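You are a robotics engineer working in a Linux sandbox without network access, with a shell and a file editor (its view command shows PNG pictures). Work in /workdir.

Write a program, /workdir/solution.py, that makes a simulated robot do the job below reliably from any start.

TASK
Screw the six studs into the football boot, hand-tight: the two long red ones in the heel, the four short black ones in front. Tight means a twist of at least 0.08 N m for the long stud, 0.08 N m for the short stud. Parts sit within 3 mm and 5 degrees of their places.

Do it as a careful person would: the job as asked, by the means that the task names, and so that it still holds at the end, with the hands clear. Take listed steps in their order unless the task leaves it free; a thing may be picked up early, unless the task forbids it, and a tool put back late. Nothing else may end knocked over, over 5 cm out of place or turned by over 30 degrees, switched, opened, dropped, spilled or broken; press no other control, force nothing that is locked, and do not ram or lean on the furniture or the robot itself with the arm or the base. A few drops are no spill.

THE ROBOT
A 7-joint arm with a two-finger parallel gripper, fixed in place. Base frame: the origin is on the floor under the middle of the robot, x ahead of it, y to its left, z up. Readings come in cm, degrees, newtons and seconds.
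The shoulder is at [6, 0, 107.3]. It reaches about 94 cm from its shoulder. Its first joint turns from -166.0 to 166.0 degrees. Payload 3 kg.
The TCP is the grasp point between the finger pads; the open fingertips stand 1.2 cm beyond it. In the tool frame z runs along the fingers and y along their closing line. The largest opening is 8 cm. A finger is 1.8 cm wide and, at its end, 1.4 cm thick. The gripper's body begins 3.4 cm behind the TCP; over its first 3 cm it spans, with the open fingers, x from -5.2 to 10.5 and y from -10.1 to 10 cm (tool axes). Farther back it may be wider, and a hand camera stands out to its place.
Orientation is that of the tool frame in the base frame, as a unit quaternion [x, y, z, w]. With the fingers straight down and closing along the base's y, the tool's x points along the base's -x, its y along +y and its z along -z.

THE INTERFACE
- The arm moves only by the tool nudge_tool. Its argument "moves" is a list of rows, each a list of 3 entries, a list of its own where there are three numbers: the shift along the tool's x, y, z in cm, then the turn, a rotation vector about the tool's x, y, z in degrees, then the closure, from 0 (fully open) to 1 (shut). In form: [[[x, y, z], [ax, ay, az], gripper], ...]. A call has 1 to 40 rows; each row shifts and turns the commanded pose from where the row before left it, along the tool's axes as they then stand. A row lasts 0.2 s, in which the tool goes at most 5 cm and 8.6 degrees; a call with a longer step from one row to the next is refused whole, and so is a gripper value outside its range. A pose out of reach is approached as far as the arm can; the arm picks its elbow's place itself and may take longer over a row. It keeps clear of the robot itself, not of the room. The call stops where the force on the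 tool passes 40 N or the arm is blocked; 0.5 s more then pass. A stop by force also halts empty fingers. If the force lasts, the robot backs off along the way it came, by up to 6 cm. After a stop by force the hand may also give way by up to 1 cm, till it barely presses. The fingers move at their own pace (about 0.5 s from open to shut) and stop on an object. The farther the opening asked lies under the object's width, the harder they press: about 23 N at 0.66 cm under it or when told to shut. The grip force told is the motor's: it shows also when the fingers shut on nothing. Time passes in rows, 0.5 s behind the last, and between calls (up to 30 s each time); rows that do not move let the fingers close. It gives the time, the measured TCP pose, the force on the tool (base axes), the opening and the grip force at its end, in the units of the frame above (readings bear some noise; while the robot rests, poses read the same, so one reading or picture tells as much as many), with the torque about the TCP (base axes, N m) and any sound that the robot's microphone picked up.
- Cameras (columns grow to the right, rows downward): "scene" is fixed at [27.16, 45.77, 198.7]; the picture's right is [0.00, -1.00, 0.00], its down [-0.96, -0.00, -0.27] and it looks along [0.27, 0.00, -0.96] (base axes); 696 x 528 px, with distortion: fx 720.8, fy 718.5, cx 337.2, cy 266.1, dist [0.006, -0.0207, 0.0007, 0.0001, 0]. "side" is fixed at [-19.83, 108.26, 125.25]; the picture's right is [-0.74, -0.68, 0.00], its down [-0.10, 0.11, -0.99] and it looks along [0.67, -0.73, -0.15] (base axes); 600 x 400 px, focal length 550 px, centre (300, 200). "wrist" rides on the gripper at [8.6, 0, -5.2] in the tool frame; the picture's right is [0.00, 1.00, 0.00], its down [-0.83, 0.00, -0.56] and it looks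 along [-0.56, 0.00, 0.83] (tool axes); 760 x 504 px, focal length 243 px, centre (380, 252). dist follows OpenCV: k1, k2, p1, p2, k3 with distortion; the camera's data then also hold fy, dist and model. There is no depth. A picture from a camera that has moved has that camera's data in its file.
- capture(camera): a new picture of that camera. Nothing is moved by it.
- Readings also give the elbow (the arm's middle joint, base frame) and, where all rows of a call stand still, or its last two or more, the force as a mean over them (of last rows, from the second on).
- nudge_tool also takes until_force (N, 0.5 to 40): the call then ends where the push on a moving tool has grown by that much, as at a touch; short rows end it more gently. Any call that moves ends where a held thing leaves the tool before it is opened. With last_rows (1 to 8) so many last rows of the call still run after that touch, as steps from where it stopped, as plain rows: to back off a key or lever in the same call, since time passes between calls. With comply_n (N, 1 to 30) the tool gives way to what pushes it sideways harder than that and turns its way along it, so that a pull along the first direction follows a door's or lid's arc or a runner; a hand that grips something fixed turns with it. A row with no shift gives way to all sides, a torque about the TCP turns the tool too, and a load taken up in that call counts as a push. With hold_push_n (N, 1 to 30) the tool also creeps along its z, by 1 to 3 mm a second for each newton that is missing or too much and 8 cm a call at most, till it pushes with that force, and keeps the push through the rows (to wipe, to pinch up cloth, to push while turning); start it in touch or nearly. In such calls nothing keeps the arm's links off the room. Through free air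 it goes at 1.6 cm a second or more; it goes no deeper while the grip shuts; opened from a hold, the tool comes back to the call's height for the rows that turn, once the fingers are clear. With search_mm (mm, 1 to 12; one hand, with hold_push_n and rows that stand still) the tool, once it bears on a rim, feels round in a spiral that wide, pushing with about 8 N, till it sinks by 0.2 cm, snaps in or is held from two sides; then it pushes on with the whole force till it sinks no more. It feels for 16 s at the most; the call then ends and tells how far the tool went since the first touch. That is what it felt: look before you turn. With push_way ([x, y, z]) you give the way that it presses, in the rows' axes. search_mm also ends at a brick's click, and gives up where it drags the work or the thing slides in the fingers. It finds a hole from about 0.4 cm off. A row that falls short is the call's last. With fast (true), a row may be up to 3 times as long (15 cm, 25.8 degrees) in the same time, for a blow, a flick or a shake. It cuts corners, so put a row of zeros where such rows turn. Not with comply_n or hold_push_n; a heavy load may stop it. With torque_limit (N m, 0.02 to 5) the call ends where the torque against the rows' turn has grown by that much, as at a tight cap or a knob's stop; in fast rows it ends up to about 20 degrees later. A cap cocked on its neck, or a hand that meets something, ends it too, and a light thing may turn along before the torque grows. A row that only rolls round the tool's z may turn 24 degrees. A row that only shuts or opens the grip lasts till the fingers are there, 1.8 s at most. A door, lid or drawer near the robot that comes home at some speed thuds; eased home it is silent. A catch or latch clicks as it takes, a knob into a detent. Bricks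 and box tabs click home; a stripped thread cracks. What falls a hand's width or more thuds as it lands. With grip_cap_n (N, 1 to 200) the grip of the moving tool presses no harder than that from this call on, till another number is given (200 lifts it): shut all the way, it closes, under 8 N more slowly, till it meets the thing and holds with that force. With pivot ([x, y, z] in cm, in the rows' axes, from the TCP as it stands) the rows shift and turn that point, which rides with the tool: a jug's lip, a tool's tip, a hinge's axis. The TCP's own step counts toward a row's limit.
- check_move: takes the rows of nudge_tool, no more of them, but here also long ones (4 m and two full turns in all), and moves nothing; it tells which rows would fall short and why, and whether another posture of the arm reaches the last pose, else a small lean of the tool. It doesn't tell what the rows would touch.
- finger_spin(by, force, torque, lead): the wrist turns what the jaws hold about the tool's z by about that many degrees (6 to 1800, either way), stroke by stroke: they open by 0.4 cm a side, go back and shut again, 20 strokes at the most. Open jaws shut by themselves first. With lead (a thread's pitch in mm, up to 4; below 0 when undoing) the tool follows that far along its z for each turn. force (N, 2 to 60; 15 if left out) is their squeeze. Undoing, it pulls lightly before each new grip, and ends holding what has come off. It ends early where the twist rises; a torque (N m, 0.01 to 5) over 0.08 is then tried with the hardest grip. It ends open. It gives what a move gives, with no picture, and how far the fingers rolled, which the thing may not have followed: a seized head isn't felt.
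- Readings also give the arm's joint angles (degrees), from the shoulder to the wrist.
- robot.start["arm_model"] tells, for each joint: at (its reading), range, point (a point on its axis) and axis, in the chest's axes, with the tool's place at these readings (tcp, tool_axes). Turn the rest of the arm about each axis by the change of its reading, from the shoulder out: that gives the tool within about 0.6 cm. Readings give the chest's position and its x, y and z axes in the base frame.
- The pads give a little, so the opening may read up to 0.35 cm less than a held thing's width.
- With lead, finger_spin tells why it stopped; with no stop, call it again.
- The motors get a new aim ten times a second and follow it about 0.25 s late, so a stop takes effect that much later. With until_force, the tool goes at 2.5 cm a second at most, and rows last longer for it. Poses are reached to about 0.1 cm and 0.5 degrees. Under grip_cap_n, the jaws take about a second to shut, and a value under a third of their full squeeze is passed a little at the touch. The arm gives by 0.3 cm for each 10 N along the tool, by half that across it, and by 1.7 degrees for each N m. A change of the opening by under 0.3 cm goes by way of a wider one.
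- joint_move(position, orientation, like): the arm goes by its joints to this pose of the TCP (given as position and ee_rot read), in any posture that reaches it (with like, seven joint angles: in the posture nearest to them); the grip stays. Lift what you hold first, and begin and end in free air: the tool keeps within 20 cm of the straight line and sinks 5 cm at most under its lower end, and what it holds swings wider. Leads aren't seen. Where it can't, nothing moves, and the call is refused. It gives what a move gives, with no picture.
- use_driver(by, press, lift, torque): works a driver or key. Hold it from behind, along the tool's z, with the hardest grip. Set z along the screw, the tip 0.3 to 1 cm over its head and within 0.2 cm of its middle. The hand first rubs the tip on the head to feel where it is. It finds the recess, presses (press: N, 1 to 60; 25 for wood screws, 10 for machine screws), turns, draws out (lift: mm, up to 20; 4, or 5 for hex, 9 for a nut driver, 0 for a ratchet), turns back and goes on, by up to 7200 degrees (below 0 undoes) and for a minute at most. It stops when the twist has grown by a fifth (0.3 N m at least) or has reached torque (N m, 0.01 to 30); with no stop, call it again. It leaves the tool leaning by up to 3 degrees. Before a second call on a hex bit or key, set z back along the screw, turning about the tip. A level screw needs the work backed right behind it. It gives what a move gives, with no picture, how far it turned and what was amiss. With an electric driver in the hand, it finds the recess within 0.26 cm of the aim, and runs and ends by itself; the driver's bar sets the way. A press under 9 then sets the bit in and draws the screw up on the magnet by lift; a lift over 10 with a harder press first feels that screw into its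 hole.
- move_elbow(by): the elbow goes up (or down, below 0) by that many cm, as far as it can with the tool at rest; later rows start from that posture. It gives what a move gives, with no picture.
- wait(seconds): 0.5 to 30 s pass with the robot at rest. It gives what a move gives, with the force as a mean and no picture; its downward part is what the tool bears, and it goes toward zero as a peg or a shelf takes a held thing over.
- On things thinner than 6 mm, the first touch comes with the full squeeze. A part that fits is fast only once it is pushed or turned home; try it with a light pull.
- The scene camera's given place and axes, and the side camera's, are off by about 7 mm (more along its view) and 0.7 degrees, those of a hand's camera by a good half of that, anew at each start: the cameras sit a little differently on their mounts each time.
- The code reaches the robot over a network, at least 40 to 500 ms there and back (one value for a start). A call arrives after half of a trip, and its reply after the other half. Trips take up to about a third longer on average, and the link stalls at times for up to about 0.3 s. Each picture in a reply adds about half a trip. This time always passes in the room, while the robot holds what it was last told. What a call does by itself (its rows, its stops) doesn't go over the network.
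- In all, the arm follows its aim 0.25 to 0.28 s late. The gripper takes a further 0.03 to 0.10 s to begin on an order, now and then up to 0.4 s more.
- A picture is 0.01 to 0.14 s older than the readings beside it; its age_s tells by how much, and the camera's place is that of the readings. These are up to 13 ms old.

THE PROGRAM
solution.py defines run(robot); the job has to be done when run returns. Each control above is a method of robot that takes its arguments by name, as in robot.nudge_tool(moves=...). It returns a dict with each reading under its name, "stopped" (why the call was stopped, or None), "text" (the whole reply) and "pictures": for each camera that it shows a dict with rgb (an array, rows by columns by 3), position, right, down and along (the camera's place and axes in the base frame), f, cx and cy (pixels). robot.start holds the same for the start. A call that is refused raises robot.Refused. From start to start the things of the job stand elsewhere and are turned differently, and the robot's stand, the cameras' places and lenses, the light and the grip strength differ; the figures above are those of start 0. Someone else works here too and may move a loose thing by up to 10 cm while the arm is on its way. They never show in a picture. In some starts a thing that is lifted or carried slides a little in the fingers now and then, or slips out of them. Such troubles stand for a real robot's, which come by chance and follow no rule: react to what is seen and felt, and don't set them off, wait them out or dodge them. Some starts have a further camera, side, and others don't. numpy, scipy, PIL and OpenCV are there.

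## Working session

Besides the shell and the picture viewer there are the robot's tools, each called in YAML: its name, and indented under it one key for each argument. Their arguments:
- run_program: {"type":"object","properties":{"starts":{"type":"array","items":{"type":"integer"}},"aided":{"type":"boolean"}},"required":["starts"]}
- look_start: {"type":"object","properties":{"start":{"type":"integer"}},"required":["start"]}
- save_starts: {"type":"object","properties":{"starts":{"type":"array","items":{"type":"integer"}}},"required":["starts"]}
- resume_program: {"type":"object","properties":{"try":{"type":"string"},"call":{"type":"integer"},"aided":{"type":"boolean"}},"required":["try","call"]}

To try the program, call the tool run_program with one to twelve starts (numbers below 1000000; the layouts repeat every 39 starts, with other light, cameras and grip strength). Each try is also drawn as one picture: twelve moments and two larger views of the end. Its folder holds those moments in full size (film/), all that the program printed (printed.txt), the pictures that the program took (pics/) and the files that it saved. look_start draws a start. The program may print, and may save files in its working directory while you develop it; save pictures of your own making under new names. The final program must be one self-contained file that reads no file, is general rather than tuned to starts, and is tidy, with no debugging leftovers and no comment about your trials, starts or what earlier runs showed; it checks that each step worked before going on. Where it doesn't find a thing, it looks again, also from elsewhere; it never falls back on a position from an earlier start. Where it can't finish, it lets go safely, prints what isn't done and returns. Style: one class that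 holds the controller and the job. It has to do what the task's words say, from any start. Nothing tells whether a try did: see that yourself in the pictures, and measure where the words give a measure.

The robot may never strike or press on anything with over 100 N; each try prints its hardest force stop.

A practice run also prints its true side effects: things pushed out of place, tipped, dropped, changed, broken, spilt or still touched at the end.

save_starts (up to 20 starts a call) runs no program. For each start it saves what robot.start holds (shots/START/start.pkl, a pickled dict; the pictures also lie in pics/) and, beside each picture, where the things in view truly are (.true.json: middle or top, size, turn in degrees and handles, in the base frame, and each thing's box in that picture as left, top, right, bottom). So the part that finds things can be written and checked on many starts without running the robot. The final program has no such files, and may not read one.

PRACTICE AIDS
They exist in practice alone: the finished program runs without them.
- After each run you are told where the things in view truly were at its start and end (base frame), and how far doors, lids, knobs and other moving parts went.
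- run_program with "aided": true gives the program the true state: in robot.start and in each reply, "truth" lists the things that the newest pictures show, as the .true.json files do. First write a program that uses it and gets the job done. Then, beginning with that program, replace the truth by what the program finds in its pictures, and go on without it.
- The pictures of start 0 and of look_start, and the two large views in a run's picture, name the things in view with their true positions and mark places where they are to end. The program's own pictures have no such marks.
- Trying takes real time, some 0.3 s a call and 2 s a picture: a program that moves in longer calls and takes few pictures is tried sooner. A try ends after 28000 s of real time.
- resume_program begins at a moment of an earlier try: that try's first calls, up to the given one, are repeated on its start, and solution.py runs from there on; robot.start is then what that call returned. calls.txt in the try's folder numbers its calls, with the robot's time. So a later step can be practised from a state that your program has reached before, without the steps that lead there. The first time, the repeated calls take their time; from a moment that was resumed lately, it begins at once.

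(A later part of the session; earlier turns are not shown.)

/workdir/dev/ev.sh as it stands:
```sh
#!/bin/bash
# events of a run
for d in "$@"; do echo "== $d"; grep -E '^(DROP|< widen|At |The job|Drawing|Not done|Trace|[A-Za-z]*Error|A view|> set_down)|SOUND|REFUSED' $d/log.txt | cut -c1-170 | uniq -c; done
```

run_program:
  starts: [195,196,197,198,199,200,201,202,203,204,205,206]

```text
start 195: the program ran to its end; ended at 701 s after 383 calls; force stops 0; side effects: none; picture: runs/021_start195/film.png
truly, at the start (base frame, cm): long stud middle [55.3, 50.1, 92.3], turned -96.0 degrees; long stud middle [53.1, 19.9, 91.2], turned -24.0 degrees; short stud middle [55.9, 55.0, 92.0], turned -96.0 degrees; short stud middle [54.8, 45.1, 92.0], turned -96.0 degrees; short stud middle [54.3, 40.1, 92.0], turned -96.0 degrees; short stud middle [53.7, 35.2, 92.0], turned -96.0 degrees
truly, at the end (base frame, cm): long stud middle [63.1, 44.3, 101.5], turned 169.0 degrees; long stud middle [67.6, 44.3, 101.5], turned 170.0 degrees; short stud middle [67.8, 26.2, 101.2], turned 29.0 degrees; short stud middle [62.4, 26.2, 101.2], turned 151.0 degrees; short stud middle [68.3, 31.9, 101.2], turned 114.0 degrees; short stud middle [62.5, 31.9, 101.2], turned 138.0 degrees; stud block middle [54.5, 42.6, 90.8], turned -96.0 degrees; leaflet middle [81.7, 55.1, 103.3], turned -86.0 degrees; soap dispenser pump middle [96.6, 21.8, 105.8], slid to -0.0 (shut 0.0, open 1.3)
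truly, parts that move: soap dispenser pump slides from 0 (shut) to 13 (open) mm: -0 at the start, -0 to -0 on the way, -0 at the end; right shoe cupboard door turns from 0 (shut) to 108 (open) degrees: 0 at the start, 0 to 0 on the way, 0 at the end
done [0, 1, 2, 3, 4, 5] calls 383 clock 701.4

start 196: the program ran to its end; ended at 784 s after 418 calls; force stops 1, the hardest at 40 N; side effects: none; picture: runs/021_start196/film.png
truly, at the start (base frame, cm): long stud middle [54.9, 34.3, 92.3], turned -40.0 degrees; long stud middle [70.1, 21.3, 92.3], turned -40.0 degrees; short stud middle [52.3, 50.5, 91.0], turned 69.0 degrees; short stud middle [58.7, 31.1, 92.0], turned -40.0 degrees; short stud middle [62.5, 27.8, 92.0], turned -40.0 degrees; short stud middle [66.3, 24.6, 92.0], turned -40.0 degrees
truly, at the end (base frame, cm): long stud middle [62.4, 47.4, 101.5], turned 156.0 degrees; long stud middle [59.2, 44.2, 101.5], turned 110.0 degrees; short stud middle [75.4, 34.6, 101.2], turned -78.0 degrees; short stud middle [71.6, 30.8, 101.2], turned 161.0 degrees; short stud middle [67.5, 35.0, 101.2], turned 161.0 degrees; short stud middle [71.6, 39.1, 101.2], turned 101.0 degrees; stud block middle [60.7, 29.4, 90.8], turned -40.0 degrees; leaflet middle [72.0, 68.2, 103.3], turned -32.0 degrees; soap dispenser pump middle [98.8, 51.9, 105.8], slid to -0.0 (shut 0.0, open 1.3)
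truly, parts that move: soap dispenser pump slides from 0 (shut) to 13 (open) mm: -0 at the start, -0 to -0 on the way, -0 at the end; right shoe cupboard door turns from 0 (shut) to 108 (open) degrees: 0 at the start, 0 to 0 on the way, 0 at the end
done [0, 1, 2, 3, 4, 5] calls 418 clock 784.4

start 197: the program ran to its end; ended at 850 s after 414 calls; force stops 0; side effects: none; picture: runs/021_start197/film.png
truly, at the start (base frame, cm): long stud middle [33.2, 45.7, 92.3], turned -6.0 degrees; long stud middle [53.1, 43.7, 92.3], turned -6.0 degrees; short stud middle [15.7, 55.3, 91.0], turned 79.0 degrees; short stud middle [38.2, 45.2, 92.0], turned -6.0 degrees; short stud middle [43.2, 44.7, 92.0], turned -6.0 degrees; short stud middle [48.2, 44.2, 92.0], turned -6.0 degrees; stud block middle [40.7, 45.0, 90.8], turned -6.0 degrees
truly, at the end (base frame, cm): long stud middle [30.7, 57.6, 101.5], turned 138.0 degrees; long stud middle [30.7, 53.1, 101.5], turned 125.0 degrees; short stud middle [43.0, 52.5, 101.2], turned -180.0 degrees; short stud middle [43.0, 58.3, 101.2], turned 128.0 degrees; short stud middle [48.8, 52.4, 101.2], turned 123.0 degrees; short stud middle [48.8, 57.8, 101.2], turned 120.0 degrees; stud block middle [40.8, 44.9, 90.8], turned -6.0 degrees; leaflet middle [23.5, 77.8, 103.3], turned 13.0 degrees; soap dispenser pump middle [53.1, 86.6, 105.8], slid to -0.0 (shut 0.0, open 1.3)
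truly, parts that move: soap dispenser pump slides from 0 (shut) to 13 (open) mm: -0 at the start, -0 to -0 on the way, -0 at the end; right shoe cupboard door turns from 0 (shut) to 108 (open) degrees: 0 at the start, 0 to 0 on the way, 0 at the end
done [0, 1, 2, 3, 4, 5] calls 414 clock 850.1

start 198: the program ran to its end; ended at 712 s after 407 calls; force stops 1, the hardest at 40 N; side effects: none; picture: runs/021_start198/film.png
truly, at the start (base frame, cm): long stud middle [48.9, -21.6, 92.3], turned -137.0 degrees; long stud middle [34.2, -35.2, 92.3], turned -137.0 degrees; short stud middle [55.9, -12.3, 91.0], turned 120.0 degrees; short stud middle [45.2, -25.0, 92.0], turned -137.0 degrees; short stud middle [41.5, -28.4, 92.0], turned -137.0 degrees; short stud middle [37.9, -31.8, 92.0], turned -137.0 degrees; stud block middle [43.4, -26.7, 90.8], turned -137.0 degrees
truly, at the end (base frame, cm): long stud middle [61.5, -27.1, 101.5], turned 53.0 degrees; long stud middle [58.3, -23.9, 101.5], turned 50.0 degrees; short stud middle [53.2, -36.3, 101.2], turned -150.0 degrees; short stud middle [49.1, -32.2, 101.2], turned 82.0 degrees; short stud middle [45.0, -36.2, 101.2], turned 14.0 degrees; short stud middle [48.8, -40.0, 101.2], turned 30.0 degrees; stud block middle [43.4, -26.7, 90.8], turned -137.0 degrees; leaflet middle [80.2, -35.5, 103.3], turned -128.0 degrees; soap dispenser pump middle [66.1, -63.5, 105.8], slid to -0.0 (shut 0.0, open 1.3)
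truly, parts that move: soap dispenser pump slides from 0 (shut) to 13 (open) mm: -0 at the start, -0 to -0 on the way, -0 at the end; right shoe cupboard door turns from 0 (shut) to 108 (open) degrees: 0 at the start, 0 to 0 on the way, 0 at the end
done [0, 1, 2, 3, 4, 5] calls 407 clock 711.7

start 199: the program ran to its end; ended at 1005 s after 446 calls; force stops 0; side effects: none; picture: runs/021_start199/film.png
truly, at the start (base frame, cm): long stud middle [53.5, 28.4, 92.3], turned -92.0 degrees; long stud middle [54.4, 3.4, 91.2], turned -94.0 degrees; short stud middle [61.2, 37.8, 91.0], turned -42.0 degrees; short stud middle [53.3, 23.4, 92.0], turned -92.0 degrees; short stud middle [53.2, 18.4, 92.0], turned -92.0 degrees; short stud middle [53.0, 13.4, 92.0], turned -92.0 degrees; stud block middle [53.2, 20.9, 90.8], turned -92.0 degrees
truly, at the end (base frame, cm): long stud middle [67.6, 29.3, 101.5], turned 164.0 degrees; long stud middle [63.1, 29.4, 101.5], turned 39.0 degrees; short stud middle [67.8, 11.2, 101.2], turned 133.0 degrees; short stud middle [68.3, 17.0, 101.2], turned 88.0 degrees; short stud middle [62.4, 11.2, 101.2], turned 126.0 degrees; short stud middle [62.5, 17.0, 101.2], turned 88.0 degrees; stud block middle [53.2, 21.0, 90.8], turned -92.0 degrees; leaflet middle [82.3, 38.5, 103.3], turned -76.0 degrees; soap dispenser pump middle [96.6, 6.9, 105.8], slid to -0.0 (shut 0.0, open 1.3)
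truly, parts that move: soap dispenser pump slides from 0 (shut) to 13 (open) mm: -0 at the start, -0 to -0 on the way, -0 at the end; right shoe cupboard door turns from 0 (shut) to 108 (open) degrees: 0 at the start, 0 to 0 on the way, 0 at the end
done [0, 1, 2, 3, 4, 5] calls 446 clock 1004.4

start 200: the program ran to its end; ended at 831 s after 453 calls; force stops 0; side effects: none; picture: runs/021_start200/film.png
truly, at the start (base frame, cm): long stud middle [20.0, 57.5, 92.3], turned -40.0 degrees; long stud middle [35.3, 44.6, 92.3], turned -40.0 degrees; short stud middle [10.1, 69.9, 91.0], turned 51.0 degrees; short stud middle [23.8, 54.3, 92.0], turned -40.0 degrees; short stud middle [27.7, 51.1, 92.0], turned -40.0 degrees; short stud middle [31.5, 47.9, 92.0], turned -40.0 degrees; stud block middle [25.8, 52.7, 90.8], turned -40.0 degrees
truly, at the end (base frame, cm): long stud middle [27.1, 68.6, 101.5], turned -160.0 degrees; long stud middle [23.9, 65.4, 101.5], turned 140.0 degrees; short stud middle [36.2, 52.1, 101.2], turned -166.0 degrees; short stud middle [32.2, 56.2, 101.2], turned -153.0 degrees; short stud middle [40.0, 55.9, 101.2], turned 130.0 degrees; short stud middle [36.3, 60.3, 101.2], turned -12.0 degrees; stud block middle [25.8, 52.6, 90.8], turned -40.0 degrees; leaflet middle [30.6, 87.4, 103.3], turned -33.0 degrees; soap dispenser pump middle [63.5, 73.2, 105.8], slid to -0.0 (shut 0.0, open 1.3)
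truly, parts that move: soap dispenser pump slides from 0 (shut) to 13 (open) mm: -0 at the start, -0 to -0 on the way, -0 at the end; right shoe cupboard door turns from 0 (shut) to 108 (open) degrees: 0 at the start, 0 to 0 on the way, 0 at the end
done [0, 1, 2, 3, 4, 5] calls 453 clock 830.6

start 201: the program ran to its end; ended at 818 s after 454 calls; force stops 0; side effects: none; picture: runs/021_start201/film.png
truly, at the start (base frame, cm): long stud middle [59.0, 31.7, 90.9], turned 153.0 degrees; long stud middle [58.4, 2.1, 92.3], turned -91.0 degrees; short stud middle [72.3, 38.9, 91.0], turned -24.0 degrees; short stud middle [58.7, 17.1, 92.0], turned -91.0 degrees; short stud middle [58.6, 12.1, 92.0], turned -91.0 degrees; short stud middle [58.5, 7.1, 92.0], turned -91.0 degrees
truly, at the end (base frame, cm): long stud middle [68.1, 24.3, 101.5], turned -6.0 degrees; long stud middle [72.6, 24.3, 101.5], turned 90.0 degrees; short stud middle [67.4, 6.2, 101.2], turned -39.0 degrees; short stud middle [73.3, 12.0, 101.2], turned 71.0 degrees; short stud middle [67.5, 12.0, 101.2], turned 139.0 degrees; short stud middle [72.8, 6.2, 101.2], turned 80.0 degrees; stud block middle [58.7, 14.6, 90.8], turned -91.0 degrees; leaflet middle [93.9, 33.7, 103.3], turned -101.0 degrees; soap dispenser pump middle [101.6, 1.9, 105.8], slid to -0.0 (shut 0.0, open 1.3)
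truly, parts that move: soap dispenser pump slides from 0 (shut) to 13 (open) mm: -0 at the start, -0 to -0 on the way, -0 at the end; right shoe cupboard door turns from 0 (shut) to 108 (open) degrees: 0 at the start, 0 to 0 on the way, 0 at the end; left shoe cupboard door turns from 0 (shut) to 108 (open) degrees: 0 at the start, 0 to 0 on the way, 0 at the end
done [0, 1, 2, 3, 4, 5] calls 454 clock 818.4

start 202: the program ran to its end; ended at 942 s after 491 calls; force stops 0; side effects: none; picture: runs/021_start202/film.png
truly, at the start (base frame, cm): long stud middle [32.2, 60.7, 92.3], turned -50.0 degrees; long stud middle [45.1, 45.5, 92.3], turned -50.0 degrees; short stud middle [25.6, 76.9, 91.0], turned 163.0 degrees; short stud middle [35.4, 56.9, 92.0], turned -50.0 degrees; short stud middle [38.7, 53.1, 92.0], turned -50.0 degrees; short stud middle [41.9, 49.3, 92.0], turned -50.0 degrees
truly, at the end (base frame, cm): long stud middle [37.7, 72.1, 101.5], turned 79.0 degrees; long stud middle [34.5, 68.9, 101.5], turned 130.0 degrees; short stud middle [50.6, 59.4, 101.2], turned 60.0 degrees; short stud middle [42.8, 59.7, 101.2], turned 114.0 degrees; short stud middle [46.9, 63.8, 101.2], turned 60.0 degrees; short stud middle [46.8, 55.6, 101.2], turned 118.0 degrees; stud block middle [37.0, 55.0, 90.8], turned -50.0 degrees; leaflet middle [43.6, 96.6, 103.3], turned -42.0 degrees; soap dispenser pump middle [74.1, 76.7, 105.8], slid to -0.0 (shut 0.0, open 1.3)
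truly, parts that move: soap dispenser pump slides from 0 (shut) to 13 (open) mm: -0 at the start, -0 to -0 on the way, -0 at the end; right shoe cupboard door turns from 0 (shut) to 108 (open) degrees: 0 at the start, 0 to 0 on the way, 0 at the end
done [0, 1, 2, 3, 4, 5] calls 491 clock 942.0

start 203: the program ran to its end; ended at 885 s after 412 calls; force stops 0; side effects: none; picture: runs/021_start203/film.png
truly, at the start (base frame, cm): long stud middle [56.1, 26.9, 92.3], turned -89.0 degrees; long stud middle [56.8, -2.3, 91.2], turned 95.0 degrees; short stud middle [56.1, 31.9, 92.0], turned -89.0 degrees; short stud middle [56.2, 21.9, 92.0], turned -89.0 degrees; short stud middle [56.2, 16.9, 92.0], turned -89.0 degrees; short stud middle [56.3, 11.9, 92.0], turned -89.0 degrees; stud block middle [56.2, 19.4, 90.8], turned -89.0 degrees
truly, at the end (base frame, cm): long stud middle [67.6, 24.3, 101.5], turned 151.0 degrees; long stud middle [63.1, 24.4, 101.5], turned -90.0 degrees; short stud middle [62.5, 12.0, 101.2], turned 22.0 degrees; short stud middle [68.3, 12.0, 101.2], turned -79.0 degrees; short stud middle [67.8, 6.2, 101.2], turned 89.0 degrees; short stud middle [62.4, 6.2, 101.2], turned 56.0 degrees; stud block middle [56.2, 19.4, 90.8], turned -89.0 degrees; leaflet middle [85.3, 33.4, 103.3], turned -80.0 degrees; soap dispenser pump middle [96.6, 1.9, 105.8], slid to -0.0 (shut 0.0, open 1.3)
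truly, parts that move: soap dispenser pump slides from 0 (shut) to 13 (open) mm: -0 at the start, -0 to -0 on the way, -0 at the end; right shoe cupboard door turns from 0 (shut) to 108 (open) degrees: 0 at the start, 0 to 0 on the way, 0 at the end
done [0, 1, 2, 3, 4, 5] calls 412 clock 884.8

start 204: the program ran to its end; ended at 731 s after 411 calls; force stops 1, the hardest at 40 N; side effects: none; picture: runs/021_start204/film.png
truly, at the start (base frame, cm): long stud middle [12.3, 43.8, 92.3], turned 2.0 degrees; long stud middle [37.6, 44.2, 91.2], turned -20.0 degrees; short stud middle [0.9, 49.1, 91.0], turned -73.0 degrees; short stud middle [17.3, 43.9, 92.0], turned 2.0 degrees; short stud middle [22.3, 44.0, 92.0], turned 2.0 degrees; short stud middle [27.3, 44.2, 92.0], turned 2.0 degrees; stud block middle [19.8, 44.0, 90.8], turned 2.0 degrees
truly, at the end (base frame, cm): long stud middle [10.6, 57.6, 101.5], turned -140.0 degrees; long stud middle [10.7, 53.1, 101.5], turned 90.0 degrees; short stud middle [28.8, 57.8, 101.2], turned 20.0 degrees; short stud middle [28.8, 52.4, 101.2], turned -176.0 degrees; short stud middle [23.0, 52.5, 101.2], turned -161.0 degrees; short stud middle [23.0, 58.3, 101.2], turned 140.0 degrees; stud block middle [19.8, 44.0, 90.8], turned 2.0 degrees; leaflet middle [-5.5, 72.7, 103.3], turned 18.0 degrees; soap dispenser pump middle [33.1, 86.6, 105.8], slid to -0.0 (shut 0.0, open 1.3)
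truly, parts that move: soap dispenser pump slides from 0 (shut) to 13 (open) mm: -0 at the start, -0 to -0 on the way, -0 at the end; right shoe cupboard door turns from 0 (shut) to 108 (open) degrees: 0 at the start, 0 to 0 on the way, 0 at the end
done [0, 1, 2, 3, 4, 5] calls 411 clock 730.9

start 205: the program ran to its end; ended at 848 s after 446 calls; force stops 0; side effects: none; picture: runs/021_start205/film.png
truly, at the start (base frame, cm): long stud middle [6.0, 72.3, 92.3], turned -51.0 degrees; long stud middle [18.6, 56.8, 92.3], turned -51.0 degrees; short stud middle [-1.6, 81.1, 91.0], turned 153.0 degrees; short stud middle [9.1, 68.4, 92.0], turned -51.0 degrees; short stud middle [12.3, 64.6, 92.0], turned -51.0 degrees; short stud middle [15.4, 60.7, 92.0], turned -51.0 degrees
truly, at the end (base frame, cm): long stud middle [16.8, 72.4, 101.5], turned -150.0 degrees; long stud middle [20.0, 75.6, 101.5], turned 150.0 degrees; short stud middle [25.1, 63.3, 101.2], turned -157.0 degrees; short stud middle [29.2, 67.4, 101.2], turned -160.0 degrees; short stud middle [29.1, 59.1, 101.2], turned -160.0 degrees; short stud middle [32.9, 62.9, 101.2], turned 128.0 degrees; stud block middle [10.7, 66.5, 90.8], turned -51.0 degrees; leaflet middle [29.4, 96.2, 103.3], turned -41.0 degrees; soap dispenser pump middle [56.4, 80.2, 105.8], slid to -0.0 (shut 0.0, open 1.3)
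truly, parts that move: soap dispenser pump slides from 0 (shut) to 13 (open) mm: -0 at the start, -0 to -0 on the way, -0 at the end; right shoe cupboard door turns from 0 (shut) to 108 (open) degrees: 0 at the start, 0 to 0 on the way, 0 at the end; left shoe cupboard door turns from 0 (shut) to 108 (open) degrees: 0 at the start, 0 to 0 on the way, 0 at the end
done [0, 1, 2, 3, 4, 5] calls 446 clock 847.5

start 206: the program ran to its end; ended at 849 s after 452 calls; force stops 0; side effects: none; picture: runs/021_start206/film.png
truly, at the start (base frame, cm): long stud middle [6.8, 65.0, 92.3], turned -53.0 degrees; long stud middle [24.5, 43.2, 91.2], turned 131.0 degrees; short stud middle [3.8, 69.0, 92.0], turned -53.0 degrees; short stud middle [9.8, 61.0, 92.0], turned -53.0 degrees; short stud middle [12.9, 57.0, 92.0], turned -53.0 degrees; short stud middle [15.9, 53.1, 92.0], turned -53.0 degrees
truly, at the end (base frame, cm): long stud middle [16.5, 72.1, 101.5], turned 160.0 degrees; long stud middle [13.3, 68.9, 101.5], turned 138.0 degrees; short stud middle [25.7, 63.8, 101.2], turned -160.0 degrees; short stud middle [21.6, 59.7, 101.2], turned 164.0 degrees; short stud middle [25.6, 55.6, 101.2], turned 151.0 degrees; short stud middle [29.4, 59.4, 101.2], turned 140.0 degrees; stud block middle [11.4, 59.0, 90.8], turned -53.0 degrees; leaflet middle [23.1, 95.6, 103.3], turned -34.0 degrees; soap dispenser pump middle [52.9, 76.7, 105.8], slid to -0.0 (shut 0.0, open 1.3)
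truly, parts that move: soap dispenser pump slides from 0 (shut) to 13 (open) mm: -0 at the start, -0 to -0 on the way, -0 at the end; right shoe cupboard door turns from 0 (shut) to 108 (open) degrees: 0 at the start, 0 to 0 on the way, 0 at the end; left shoe cupboard door turns from 0 (shut) to 108 (open) degrees: 0 at the start, 0 to 0 on the way, 0 at the end
done [0, 1, 2, 3, 4, 5] calls 452 clock 849.2
```

```bash
cd /workdir; dev/ev.sh runs/021* | cut -c1-120 | tr '\n' ' ' | sed 's/  */ /g; s/== /\n/g'; echo; for r in runs/0{17,19,21}_*; do if grep -E "^   #.*stopped in" $r/log.txt | grep -vE "changed by as much|torque grew|held thing left" >/dev/null; then echo == $r; grep -E "^   #" $r/log.txt | grep -B2 -A2 -P "stopped in(?!.*(changed by as much|torque grew|held thing left))" | cut -c1-230; fi; done
```

```text
runs/021_start195 
runs/021_start196 
runs/021_start197 
runs/021_start198 
runs/021_start199 1 At the far toe socket: the stud slipped out of the fingers 
runs/021_start200 
runs/021_start201 1 > set_down [] #33 
runs/021_start202 1 At the far heel socket: the stud slipped out of the fingers 
runs/021_start203 
runs/021_start204 
runs/021_start205 1 > set_down [] #155 1 > set_down [] #172 1 > set_down [] #189 
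runs/021_start206 1 At the near heel socket: the stud is not where it was 1 > set_down [] #47 1 > set_down [] #64 
== runs/017_start3
   #35 t65 nudge r28  p[58.47, -23.8, 104.48] y-11 l0.5 F[-0.2, 0.2, -0.1] M-0.02 o1.55 q3 19 q7 -192  
   #36 t66 nudge r1  p[58.38, -23.91, 103.87] y-10 l0.4 F[-0.6, -0.6, 0.3] M0.0 o1.55 q3 26 q7 -192  
   #37 t68 nudge r17 {'until': 3.0} p[58.3, -23.86, 103.11] y-10 l0.4 F[-1.0, -0.5, -0.4] M-0.01 o1.56 q3 26 q7 -193 stopped in row 10: the force on the tool passed its limit at 40 N (the readings are from after the stop); the  
   #38 t70 nudge r7 {'until': 8.0} p[58.3, -23.87, 105.16] y-10 l0.4 F[0.5, 0.4, -0.8] M-0.03 o1.56 q3 26 q7 -193  
   #39 t72 move_ r0 {'by': 40.0} p[58.3, -23.88, 105.13] y-10 l0.4 F[0.4, -0.4, -0.3] M0.0 o1.56 q3 26 q7 -193  
== runs/021_start196
   #34 t63 nudge r23  p[59.31, 44.09, 104.36] y50 l0.0 F[-1.0, -0.2, 0.1] M-0.01 o1.58 q3 27 q7 -182  
   #35 t64 nudge r1  p[59.39, 44.22, 104.01] y50 l0.5 F[0.0, 0.6, -0.6] M0.03 o1.58 q3 27 q7 -183  
   #36 t67 nudge r18 {'until': 3.0} p[59.32, 44.27, 103.13] y51 l-0.2 F[-1.6, 0.6, -0.3] M-0.02 o1.57 q3 27 q7 -183 stopped in row 11: the force on the tool passed its limit at 40 N (the readings are from after the stop); the  
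   #38 t69 nudge r9 {'until': 3.5} p[59.31, 44.26, 103.05] y51 l-0.3 F[-0.6, 0.2, 0.2] M-0.02 o1.56 q3 27 q7 -183 stopped in row 6: the force on the tool changed by as much as was asked; the commanded pose now lies on the ro 
   #39 t70 nudge r9 {'until': 3.5} p[59.31, 44.26, 103.05] y51 l-0.3 F[0.2, 0.0, -0.3] M-0.04 o1.56 q3 27 q7 -183 stopped in row 3: the force on the tool changed by as much as was asked; the commanded pose now lies on the ro 
== runs/021_start198
   #156 t282 nudge r1  p[49.19, -32.11, 103.89] y-30 l0.4 F[0.3, -0.2, 0.6] M-0.03 o1.73 q3 -44 q7 -187  
   #157 t283 nudge r1  p[49.04, -32.23, 103.96] y-30 l0.0 F[-1.0, -1.0, 0.3] M-0.01 o1.73 q3 -44 q7 -187  
   #158 t286 nudge r18 {'until': 3.0} p[48.91, -32.08, 103.03] y-30 l-0.4 F[-0.1, -2.6, -0.4] M-0.06 o1.59 q3 -44 q7 -187 stopped in row 10: the force on the tool passed its limit at 40 N (the readings are from after the stop); th
   #160 t288 nudge r9 {'until': 3.5} p[48.91, -32.08, 103.03] y-30 l-0.4 F[-0.4, 0.4, -0.5] M-0.15 o1.59 q3 -44 q7 -188 stopped in row 9: the force on the tool changed by as much as was asked; the commanded pose now lies on the ro
   #161 t290 nudge r9 {'until': 3.5} p[48.91, -32.08, 103.03] y-30 l-0.3 F[-0.3, -0.4, 1.1] M-0.18 o1.59 q3 -44 q7 -187 stopped in row 4: the force on the tool changed by as much as was asked; the commanded pose now lies on the ro
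== runs/021_start204
   #162 t292 nudge r28  p[23.13, 52.58, 104.28] y80 l-0.7 F[-0.4, 0.2, 0.4] M0.0 o1.58 q3 16 q7 -187  
   #163 t293 nudge r1  p[23.13, 52.46, 103.85] y80 l-0.7 F[0.4, 0.3, 0.7] M-0.01 o1.58 q3 16 q7 -187  
   #164 t295 nudge r18 {'until': 3.0} p[23.03, 52.48, 102.97] y80 l-0.3 F[0.3, 0.6, -0.1] M0.01 o1.58 q3 16 q7 -188 stopped in row 9: the force on the tool passed its limit at 40 N (the readings are from after the stop); the c 
   #166 t297 nudge r9 {'until': 3.5} p[23.07, 52.48, 102.99] y80 l-0.3 F[0.2, -0.7, 0.3] M-0.02 o1.58 q3 16 q7 -188 stopped in row 8: the force on the tool changed by as much as was asked; the commanded pose now lies on the ro 
   #167 t299 nudge r9 {'until': 3.5} p[23.01, 52.55, 102.98] y80 l-0.3 F[0.7, -0.1, -0.8] M-0.01 o1.58 q3 16 q7 -188 stopped in row 6: the force on the tool changed by as much as was asked; the commanded pose now lies on the ro 
```

```bash
cd /workdir; ls; wc -l src/main.py solution.py; diff <(head -c 100000 src/main.py) <(head -c $(stat -c %s src/main.py) solution.py) | head; ls runs | tail -20
```

```text
__pycache__
dev
pics
runs
shots
solution.py
src
start0
tmp
  1453 src/main.py
  1534 solution.py
  2987 total
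020_start20
020_start23
020_start24
020_start26
020_start27
020_start31
020_start32
020_start35
021_start195
021_start196
021_start197
021_start198
021_start199
021_start200
021_start201
021_start202
021_start203
021_start204
021_start205
021_start206
```

```bash
cd /workdir; sed -n 1,520p src/main.py
```

```text
"""Screws six studs hand-tight into the sole of a football boot.

The hand camera measures the sockets, the studs' rack and the loose studs. Each stud is taken
by its hexagon (a fallen one is first propped up), felt into its socket, and turned in stroke
by stroke until the wrist feels it tight and the camera sees it down on the sole.

Lengths are in cm, angles in degrees and places in the robot's base frame. A pose is a place
and a turn (a 3 x 3 matrix of axes). The hand's attitude is given by yaw (the heading of its
camera side) and tilt (about the closing line; above 0 the camera side is raised).
"""
import itertools
from types import SimpleNamespace as Record

import cv2
import numpy as np
from scipy.optimize import least_squares
from scipy.spatial.transform import Rotation

UP = np.array([0.0, 0.0, 1.0])
STILL = [0.0, 0.0, 0.0]


def size(v):
    return np.linalg.norm(v, axis=-1)


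def unit(v):
    return v / np.maximum(size(v), 1e-9)[..., None]


def heading(angle):
    a = np.radians(angle)
    return np.stack([np.cos(a), np.sin(a), np.zeros_like(a)], -1)


def bearing(v):
    return np.degrees(np.arctan2(v[..., 1], v[..., 0]))


def angle_of(cosine):
    return np.degrees(np.arccos(np.clip(cosine, -1, 1)))


def wrap(angle):
    return (angle + 180) % 360 - 180


def ramp(x, zero, one):
    return np.clip((x - zero) / (one - zero), 0, 1)


def rotation(vector):
    return Rotation.from_rotvec(vector, degrees=True).as_matrix()


def turn_between(a, b):
    """The rotation vector from axes a to axes b, in a's own frame."""
    return Rotation.from_matrix(np.swapaxes(a, -1, -2) @ b).as_rotvec(degrees=True)


def attitude(yaw, tilt):
    angles = np.stack(np.broadcast_arrays(yaw, 180.0, tilt), -1)
    return Rotation.from_euler("ZXY", angles, degrees=True).as_matrix()


def straight(place, turn, to_place, to_turn, count):
    """Evenly spaced poses from one pose to another."""
    part = np.linspace(0, 1, count)[:, None]
    return place + part * (to_place - place), turn @ rotation(part * turn_between(turn, to_turn))


def combinations(*values):
    return [a.ravel().astype(float) for a in np.meshgrid(*values, indexing="ij")]


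def circle(radius, z, count=18):
    return radius * heading(np.arange(count) * 360 / count) + z * UP


class StudFitter:
    """Finds the boot and the studs, sets fallen studs up, and screws each one in."""

    # The boot, from the middle of its heel sockets: x toward the toe, y away from the robot.
    SOCKETS = np.array([[0, -2.27], [0, 2.27], [12.36, -2.85], [12.36, 2.94],
                        [18.14, -2.94], [18.14, 2.43]])
    SOCKET_NAMES = ["near heel", "far heel", "near middle", "far middle", "near toe", "far toe"]
    HEEL = (0, 1)
    SOLE_HEIGHT = 10.78
    BOOT_PARTS = [(4.0, 0.0, 8.3, 4.25, 4.0, SOLE_HEIGHT),     # x, y, half length, half width,
                  (15.5, -0.1, 7.6, 4.95, 4.4, SOLE_HEIGHT),   # corner radius, height
                  (9.45, -0.1, 13.9, 5.35, 0.1, 1.0)]
    RACK = (14.5, 1.8, 1.6)         # half length, half width, height
    LEAFLET_SLOPE, LEAFLET_HEIGHT = 0.5, 27.0

    # A stud, from the underside of its flange (the seat): z toward the tip.
    SHANK, FLANGE, FLANGE_RADIUS, CAP = 0.5, 0.18, 0.975, 0.35
    BODY_TOP = {True: 1.53, False: 1.02}    # long, short
    PITCH = 0.1
    PROPPED_TILT = 34.5             # a stud also rests on its shank and its flange's rim

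    CAMERA = np.array([8.6, 0, -5.2])
    PAD_MIDDLE, PAD_HALF = 0.35, (0.9, 0.85)
    PAD_OVER_SEAT = 0.38            # pads on the hexagon stay this far from the seat
    GRIP_FORCE = 20.0               # N
    TIGHT_TORQUE = 0.16             # N m: twice what is asked, as the reading is noisy
    STROKE_OPENING = 2.9
    ON_FLANGE = 1.88                # a wider grip is on the flange, not on the hexagon
    APPROACH = 3.5

    # The map of the counter lies in the boot's frame; scales are in pixels per cm.
    MAP_CORNER, MAP_SIZE, MAP_SCALE = (-32.0, -24.0), (360, 240), 5.0
    CROP, CROP_SCALE, SUBPIXELS = 52, 12.0, 3

    def __init__(self, robot):
        self.robot = robot
        self.troubles = RuntimeError, ValueError, cv2.error, robot.Refused
        self.reading = robot.start
        self.width = min(robot.start["opening"], 8.0)   # the opening asked for
        model, chest = robot.start["arm_model"], np.array(robot.start["chest axes"])
        points = np.array(robot.start["chest position"]) + np.array(model["point"]) @ chest
        self.arm = Record(at=np.array(model["at"]), range=np.array(model["range"]),
                          points=points, axes=unit(np.array(model["axis"]) @ chest),
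                          place=self.place, turn=self.turn)
        self.shoulder = points[0]
        self.mount = np.zeros(6)    # correction of the hand camera's place and axes
        self.origin = self.yaw = self.sockets = None
        self.leaflet = self.front = self.rack = self.worktop = self.free_counter = None
        self.studs = []             # the loose studs
        self.held = None            # the stud in the fingers, with its pose in the tool's frame
        self.standing = {}          # the studs in sockets: their height and a flat's heading
        self.done = set()
        self.attempts = []          # attempts at loose studs that have not succeeded
        self.lifts = self.rack_shifts = 0
        self.troubled = False

    # ------------------------------------------------------------------ readings and moves

    @property
    def place(self):
        return np.array(self.reading["position"], float)

    @property
    def turn(self):
        return Rotation.from_quat(self.reading["ee_rot"]).as_matrix()

    def nudge(self, rows, **guards):
        """Runs rows of (shift, turn); tells whether one of the guards ended them."""
        moves = [[np.asarray(shift, float).tolist(), np.asarray(turn, float).tolist(),
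                  1 - self.width / 8] for shift, turn in rows]
        for i in range(0, len(moves), 40):
            self.reading = self.robot.nudge_tool(moves=moves[i:i + 40],
                                                 grip_cap_n=self.GRIP_FORCE, **guards)
            if self.held and self.reading["opening"] < 0.9:
                self.held = None
                raise RuntimeError("the stud slipped out of the fingers")
            stopped = self.reading["stopped"]
            if not stopped:
                continue
            if "asked" in stopped or ("until_force" in guards and "force" in stopped):
                return True
            raise RuntimeError(stopped)
        return False

    def follow(self, places, turns, **guards):
        """Goes through poses, one row to each."""
        places, turns = np.vstack([self.place, places]), np.concatenate([[self.turn], turns])
        shifts = np.einsum("nij,ni->nj", turns[:-1], np.diff(places, axis=0))
        return self.nudge(zip(shifts, turn_between(turns[:-1], turns[1:])), **guards)

    def glide(self, place, turn=None, step=2.0, **guards):
        """Goes in a straight line."""
        turn = self.turn if turn is None else turn
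        rows = max(size(place - self.place) / step, size(turn_between(self.turn, turn)) / 8)
        places, turns = straight(self.place, self.turn, place, turn, int(rows) + 2)
        return self.follow(places[1:], turns[1:], **guards)

    def settle(self, place, turn, within=0.1):
        """Makes up for what a move has missed."""
        for _ in range(3):
            if size(place - self.place) < within and size(turn_between(self.turn, turn)) < 0.7:
                break
            self.glide(place, turn)

    def set_fingers(self, width):
        self.width = width
        if width:
            self.held = None
        self.nudge([(STILL, STILL)])
        return self.reading["opening"]

    def way_over(self, place, turn, height):
        """Poses that rise straight to a height, cross by the joints and come straight down,
        with their least clearance and how much that falls short."""
        ends = np.maximum([self.place, place], (-np.inf, -np.inf, height))
        joints = np.linspace(*self.postures(ends, np.array([self.turn, turn]))[0], 60)
        points, _, places, turns = self.chain(joints)
        places, turns = map(np.concatenate, zip(
            straight(self.place, self.turn, places[0], turns[0], 40), (places, turns),
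            straight(places[-1], turns[-1], place, turn, 40)))
        room = self.hand_room(places, turns, self.reading["opening"]).min(0)
        room[40:-40] = np.minimum(room[40:-40], self.arm_room(points))
        shortfall = max(0, min(1.2, room[0], room[-1]) - 0.15 - room.min())
        return Record(places=places, turns=turns, room=room.min(), shortfall=shortfall)

    def lowest_way(self, place, turn):
        best = Record(shortfall=np.inf)
        for height in (-20, -4, 4, 5.5, 7, 11, 16):
            way = self.way_over(place, turn, self.origin[2] + height)
            if not way.shortfall:
                return way
            if way.shortfall < best.shortfall - 0.05:
                best = way
        if best.room < -0.5:
            raise RuntimeError("there is no clear way to the next pose")
        return best

    def travel(self, place, turn):
        """Goes to a pose in free air, by the lowest way that clears everything."""
        for _ in range(2):
            if abs(self.reading["joint angles"][2]) > 25:
                self.reading = self.robot.move_elbow(by=40)
            way = self.lowest_way(place, turn)
            shifts = np.diff(way.places, axis=0)
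            twists = turn_between(way.turns[:-1], way.turns[1:])
            rows = np.r_[0, np.cumsum(np.maximum(size(shifts) / 3.8, size(twists) / 7.5) + 1e-6)]
            marks = np.linspace(0, rows[-1], int(rows[-1]) + 2)[1:]
            index = np.interp(marks, rows, np.arange(len(rows)))
            before = np.minimum(index.astype(int), len(rows) - 2)
            part = (index - before)[:, None]
            self.follow(way.places[before] + part * shifts[before],
                        way.turns[before] @ rotation(part * twists[before]))
            if size(place - self.place) < 1.5:
                return
        raise RuntimeError("the arm fell short of its aim")

    def swing_to(self, place, turn):
        """A move by the joints into the elbow-up posture."""
        self.reading = self.robot.joint_move(
            position=place.tolist(), orientation=Rotation.from_matrix(turn).as_quat().tolist(),
            like=self.postures(place[None], turn[None])[0][0].tolist())

    def leave_start(self, place, turn):
        """Goes to the first pose. A hand that stands behind the shoulder and finds no way by
        the joints is led round the scene camera's mast: back, inward and forward."""
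        x, y, _ = self.place - self.shoulder
        for azimuth, radius, height in ((165, 42, 31), (180, 26, 36), (190, 10, 39),
                                        (30, 12, 39), (30, 30, 33)):
            try:
                self.swing_to(place, turn)
                return
            except self.robot.Refused:
                if x > -10:
                    break
                self.glide(self.shoulder + radius * heading(np.sign(y) * azimuth) + height * UP,
                           attitude(-100 * np.sign(y), 0), step=3.5)
        self.travel(place, turn)

    # ------------------------------------------------------------------ reach and clearance

    def chain(self, joints):
        """Joint points, joint axes and tool poses for rows of joint angles."""
        turn, shift = np.tile(np.eye(3), (len(joints), 1, 1)), np.zeros((len(joints), 3))
        points, axes = [], []
        for j in range(7):
            points.append(turn @ self.arm.points[j] + shift)
            axes.append(turn @ self.arm.axes[j])
            step = rotation(axes[j] * (joints[:, j:j + 1] - self.arm.at[j]))
            turn = step @ turn
            shift = points[j] + np.einsum("nij,nj->ni", step, shift - points[j])
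        return (np.stack(points, 1), np.stack(axes, 1),
                turn @ self.arm.place + shift, turn @ self.arm.turn)

    def postures(self, places, turns):
        """Elbow-up joint angles for poses, and whether they reach them well within limits."""
        joints = np.tile([0.0, 25, 0, 85, 0, 70, 0], (len(places), 1))
        joints[:, 0] = bearing(places - self.shoulder)
        joints[:, 6] = joints[:, 0] + 90 - bearing(turns[:, :, 1])
        low, high = self.arm.range[:6, 0] + 12, self.arm.range[:6, 1] - 12
        low[2:], high[2] = (0, 44, low[4], -15), 0
        for _ in range(20):
            points, axes, place, turn = self.chain(joints)
            miss = np.hstack([places - place, 15 * np.cross(turn, turns, axis=1).sum(2)])
            effect = np.concatenate([np.cross(axes, place[:, None] - points), 30 * axes], 2)
            effect[:, 2] = 0
            normal = effect @ effect.transpose(0, 2, 1) + 2 * np.eye(7)
            step = np.linalg.solve(normal, effect @ miss[..., None])[..., 0]
            joints += np.clip(np.degrees(step), -20, 20)
            joints[:, :6] = np.clip(joints[:, :6], low, high)
        middle = self.arm.range[6].mean()
        joints[:, 6] = middle + wrap(joints[:, 6] - middle)
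        in_range = abs(joints[:, 6] - middle) < self.arm.range[6, 1] - middle - 14
        return joints, in_range & (size(miss) < 0.1)

    def on_boot(self, x, y, z=0.0):
        x, y, z = (np.asarray(v, float)[..., None] for v in (x, y, z))
        return self.origin + x * heading(self.yaw) + y * heading(self.yaw + 90) + z * UP

    @property
    def counter(self):
        return self.origin[2] - self.SOLE_HEIGHT

    def boot_solids(self):
        return [(self.on_boot(x, y, height - self.SOLE_HEIGHT), self.yaw, length, width, radius)
                for x, y, length, width, radius, height in self.BOOT_PARTS]

    def solids(self, without=None):
        """Upright rounded blocks: middle of the top, yaw, half length, half width, radius.
        What lies behind the map counts as solid too."""
        behind_map = self.on_boot(0, 54, self.LEAFLET_HEIGHT - self.SOLE_HEIGHT)
        solids = self.boot_solids() + [(behind_map, self.yaw, 100, 30, 0.1)]
        solids += [self.rack] if self.rack else []
        solids += [(stud.middle + 1.1 * UP, 0, 1.15, 1.15, 1.15)
                   for stud in self.studs if stud is not without]
        solids += [(self.sockets[k] + (self.BODY_TOP[k in self.HEEL] + self.CAP) * UP, 0, 1, 1, 1)
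                   for k in self.standing]
        return solids

    def gap(self, points, without=None):
        """The distance of points from the counter, the leaflet and all solids."""
        x, y, z = np.moveaxis(points, -1, 0).astype(np.float32)
        height = z - self.counter
        (ex, ey, _), (nx, ny, _) = self.front
        gap = np.clip((x - ex) * nx + (y - ey) * ny, height, height + 3)
        (ex, ey, _), (nx, ny, _) = self.leaflet
        face = (ex - x) * nx + (ey - y) * ny + self.LEAFLET_SLOPE * height
        face /= np.hypot(1, self.LEAFLET_SLOPE)
        beside = (x - ex) * ny - (y - ey) * nx
        gap = np.minimum(gap, np.maximum(np.maximum(face, beside), height - self.LEAFLET_HEIGHT))
        for top, yaw, length, width, radius in self.solids(without):
            (cx, cy, cz), (c, s, _) = top.tolist(), heading(float(yaw)).tolist()
            along = np.maximum(abs((x - cx) * c + (y - cy) * s) - (length - radius), 0)
            across = np.maximum(abs((y - cy) * c - (x - cx) * s) - (width - radius), 0)
            side, over = np.sqrt(along ** 2 + across ** 2) - radius, z - cz
            gap = np.minimum(gap, np.sqrt(np.maximum(side, 0) ** 2 + np.maximum(over, 0) ** 2)
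                             + np.minimum(np.maximum(side, over), 0))
        return gap

    def hand_room(self, places, turns, opening, without=None):
        """The clearance of the fingers with their load, and of the rest of the hand.
        Both are modelled as balls in the tool's frame."""
        def balls(xs, ys, zs, radius):
            x, y, z = combinations(xs, ys, zs)
            return np.c_[x, y, z, np.full(len(x), radius)]

        def room(parts):
            parts = np.vstack(parts)
            middles = places[:, None] + parts[:, :3] @ turns.transpose(0, 2, 1)
            return (self.gap(middles, without) - parts[:, 3]).min(1)

        inner, both, edges = opening / 2, np.array([[-1], [1]]), (-0.9, 0, 0.9)
        fingers = [balls(edges, both * (inner + np.array([0, 0.7, 1.4])), (1.2, 0.4), 0.1),
                   balls(edges, both * (inner + np.array([0.2, 1.5])), [-0.5], 0.2),
                   balls((-1, 1), both * (inner + np.array([0.6, 2.1])), (-1.5, -2.6), 0.3)]
        if self.held:
            fingers.append([np.r_[self.held.middle, 1.0]])
        body = [balls((-2.2, 0, 2.2), np.linspace(-10.1, 10.1, 13), [-3.4], 0.5),
                balls((-2.2, 2.2), np.linspace(-10.1, 10.1, 9), (-7, -10.5), 0.5),
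                balls((-5.2, -3.7), (-1.8, 0, 1.8), (-4.4, -6.2, -8), 0.5)]
        wrist = [balls([0], (0, -4.6), (-13, -16), 5.0), balls([0], [0], (-19, -23), 5.4)]
        camera = [balls([x], (-1.4, 0, 1.4), [z], 0.7)
                  for x, z in ((9.3, -4.8), (10.6, -6.6), (8.7, -8), (7.1, -6.1), (5, -8.5))]
        return np.array([room(fingers), room(body + wrist + camera)])

    def arm_room(self, points):
        """The forearm's clearance."""
        part = np.linspace(0, 1, 5)[:, None]
        return self.gap((1 - part) * points[:, 3:4] + part * points[:, 4:5]).min(1) - 7.5

    def rate(self, places, turns, opening, without=None, approach=None, risk=0.0):
        """Costs of poses for tight room, an awkward arm and a long way; infinite if impossible.
        approach leads from each pose to where it is approached from. With risk, a pose may
        use up that much of the margin around the hand, and may have a straight wrist."""
        fingers, rest = self.hand_room(places, turns, opening, without)
        cost = 0.7 * ramp(fingers, 0.25, 0) + 1.5 * ramp(rest, 1.5, 0) + 8 * ramp(rest, 0, -0.4)
        cost = np.where((fingers > 0) & (rest > -risk), cost, np.inf)
        for there in [places] if approach is None else [places, places + approach]:
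            ok = np.flatnonzero(np.isfinite(cost))
            if not len(ok):
                break
            joints, reached = self.postures(there[ok], turns[ok])
            elbow, wrist = joints[:, 3], joints[:, 5]
            reached &= (self.arm_room(self.chain(joints)[0]) > 0) & ((wrist > 18) | (risk > 0))
            for step in [] if there is places else [there, (there + places) / 2]:
                fingers, rest = self.hand_room(step[ok], turns[ok], opening, without)
                reached &= (fingers > 0) & (rest > -risk)
            awkward = 0.4 * ramp(elbow, 65, 44) + 0.5 * ramp(wrist, 40, 18) + 2 * ramp(wrist, 18, 8)
            way = abs(joints - self.reading["joint angles"])[:, 3:].max(1)
            cost[ok] += np.where(reached, awkward + way / 600, np.inf)
        return cost

    # ------------------------------------------------------------------ pictures

    def make_view(self, picture):
        """A picture without distortion, with maps of its colours."""
        lens = np.array([[picture["f"], 0, picture["cx"] - 0.5],
                         [0, picture.get("fy", picture["f"]), picture["cy"] - 0.5], [0, 0, 1]])
        rgb = np.ascontiguousarray(picture["rgb"])
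        if picture.get("dist") is not None:
            rgb = cv2.undistort(rgb, lens, np.asarray(picture["dist"], float))
        rgb = rgb.astype(np.float32)
        logs = np.log(cv2.GaussianBlur(rgb, (0, 0), 0.6) + 6)
        view = Record(rgb=rgb, lens=lens, redness=logs[..., 0] - logs[..., 1],
                      blueness=logs[..., 2] - logs[..., 1],
                      told_eye=np.array(picture["position"], float),
                      told_axes=np.array([picture[k] for k in ("right", "down", "along")], float),
                      place=self.place, turn=self.turn, opening=self.reading["opening"])
        return self.aim_view(view, np.zeros(6))

    @staticmethod
    def aim_view(view, mount):
        """Sets the camera's pose from the one told and a correction."""
        view.eye = view.told_eye + mount[:3] @ view.told_axes
        view.axes = rotation(mount[3:]).T @ view.told_axes
        view.matrix = view.lens @ view.axes
        return view

    def capture(self, camera):
        return self.make_view(self.robot.capture(camera=camera)["pictures"][camera])

    def look(self):
        return self.aim_view(self.capture("wrist"), self.mount)

    @staticmethod
    def project(view, points):
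        pixels = (points - view.eye) @ view.matrix.T
        return pixels[..., :2] / np.maximum(pixels[..., 2:], 1e-2)

    @staticmethod
    def on_level(view, pixels, z):
        """The places at height z that are seen at these pixels."""
        rays = np.c_[pixels, np.ones(len(pixels))] @ np.linalg.inv(view.matrix).T
        return view.eye + rays * (z - view.eye[2]) / np.minimum(rays[:, 2:], -1e-3)

    def blank_out(self, mask, view, points):
        pixels = np.clip(self.project(view, points), -5000, 5000)
        cv2.fillConvexPoly(mask, cv2.convexHull(np.rint(pixels).astype(np.int32)), 0)

    def past_hand(self, view):
        """The pixels of a hand camera's view that the hand does not cover."""
        mask = np.ones(view.redness.shape, np.float32)
        inner = view.opening / 2 - 0.06
        pad = np.column_stack(combinations((-1, 1), (inner, inner + 1.6), (-0.6, 1.3)))
        root = np.column_stack(combinations((-1.2, 1.2), (inner, inner + 2.9), [-3.4]))
        for side in (-1, 1):
            finger = np.vstack([pad, root]) * (1, side, 1)
            self.blank_out(mask, view, view.place + finger @ view.turn.T)
        mask[int(self.project(view, view.place + view.turn @ (2.4, 0, -3.0))[1]):] = 0
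        return mask

    def view_pose(self, x, y, z, yaw, tilt, distance):
        """The possible pose nearest to the wished one from which the camera sees a place in
        the boot's frame; yaw 0 is from the robot's side."""
        dyaw, dtilt, scale, side = combinations(np.arange(-60, 61, 15), np.arange(-30, 31, 10),
                                                (0.8, 1, 1.25), (0, 0.3))
        turns = attitude(self.yaw - 90 + yaw + dyaw, tilt + dtilt)
        sight = unit(np.c_[-0.56 + side, 0 * side, 0.83 + 0 * side]) * distance * scale[:, None]
        places = self.on_boot(x, y, z) - np.einsum("nij,nj->ni", turns, sight + self.CAMERA)
        cost = (self.rate(places, turns, self.width) + abs(dyaw) / 25 + abs(dtilt) / 12
                + 4 * abs(scale - 1) + 2 * side)
        if np.isinf(cost.min()):
            raise RuntimeError("there is no pose to look from")
        return places[cost.argmin()], turns[cost.argmin()]

    def look_at(self, wishes):
        """The views that can be had for a list of wishes as view_pose takes them."""
        views = []
        for wish in wishes:
            try:
                self.travel(*self.view_pose(*wish))
                views.append(self.look())
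            except RuntimeError as trouble:
                print("A view is left out:", trouble)
        return views

    # ------------------------------------------------------------------ the boot

    def rings(self, view, z):
        """Middles and radii of the round gaps in green areas, taken to lie at height z."""
        green = ((view.redness < -0.18) & (view.blueness < -0.1)).astype(np.uint8)
        contours, tree = cv2.findContours(green, cv2.RETR_CCOMP, cv2.CHAIN_APPROX_NONE)
        found = []
        for contour, links in zip(contours, tree[0] if contours else []):
            area, hull = cv2.contourArea(contour), cv2.contourArea(cv2.convexHull(contour))
            if links[3] >= 0 and 15 < area < 4000 and area > 0.8 * hull:
                edge = self.on_level(view, contour[:, 0], z)[:, :2]
                m = cv2.moments((100 * (edge - edge[0])).astype(np.float32))
                if m["m00"]:
                    found.append([*(edge[0] + np.array([m["m10"], m["m01"]]) / m["m00"] / 100),
                                  np.sqrt(m["m00"] / np.pi) / 100])
        return np.reshape(found, (-1, 3))

    def match_boot(self, view):
        """Finds the pattern of sockets; its size in the picture tells the sole's height.
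        Until they are mapped, the leaflet counts as close and the counter as wide."""
        rings = self.rings(view, view.eye[2] - 1)
        spots, pattern = (rings[:, :2] - view.eye[:2]) @ (1, 1j), self.SOCKETS @ (1, 1j)
        best = 0
        for (i, j), (a, b) in itertools.product(itertools.permutations(range(len(spots)), 2),
                                                ((0, 5), (1, 4), (0, 3), (1, 2))):
            scale = (spots[j] - spots[i]) / (pattern[b] - pattern[a])
            if not all(0.6 * abs(scale) < rings[k, 2] < 1.1 * abs(scale) for k in (i, j)):
                continue
            miss = abs((spots[i] + scale * (pattern - pattern[a]))[:, None] - spots) / abs(scale)
            hit = miss.min(1) < 0.4
            if hit.sum() < 5:
                continue
            terms, seen = np.c_[pattern[hit], np.ones(hit.sum())], spots[miss.argmin(1)[hit]]
            scale, shift = np.linalg.lstsq(terms, seen, rcond=None)[0]
            score = hit.sum() - abs(terms @ (scale, shift) - seen).mean() / abs(scale)
            if score > best:
                best = score
                self.origin = view.eye + np.array([shift.real, shift.imag, -1]) / abs(scale)
                self.yaw = np.angle(scale, deg=True)
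                self.sockets = self.on_boot(*self.SOCKETS.T)
                self.leaflet = self.on_boot(100, 5.5), heading(self.yaw + 90)
                self.front = self.on_boot(0, -100), heading(self.yaw - 90)
        return best > 0

    def find_boot(self):
        """Looks for the boot in the first pictures, then with the hand in other places."""
```

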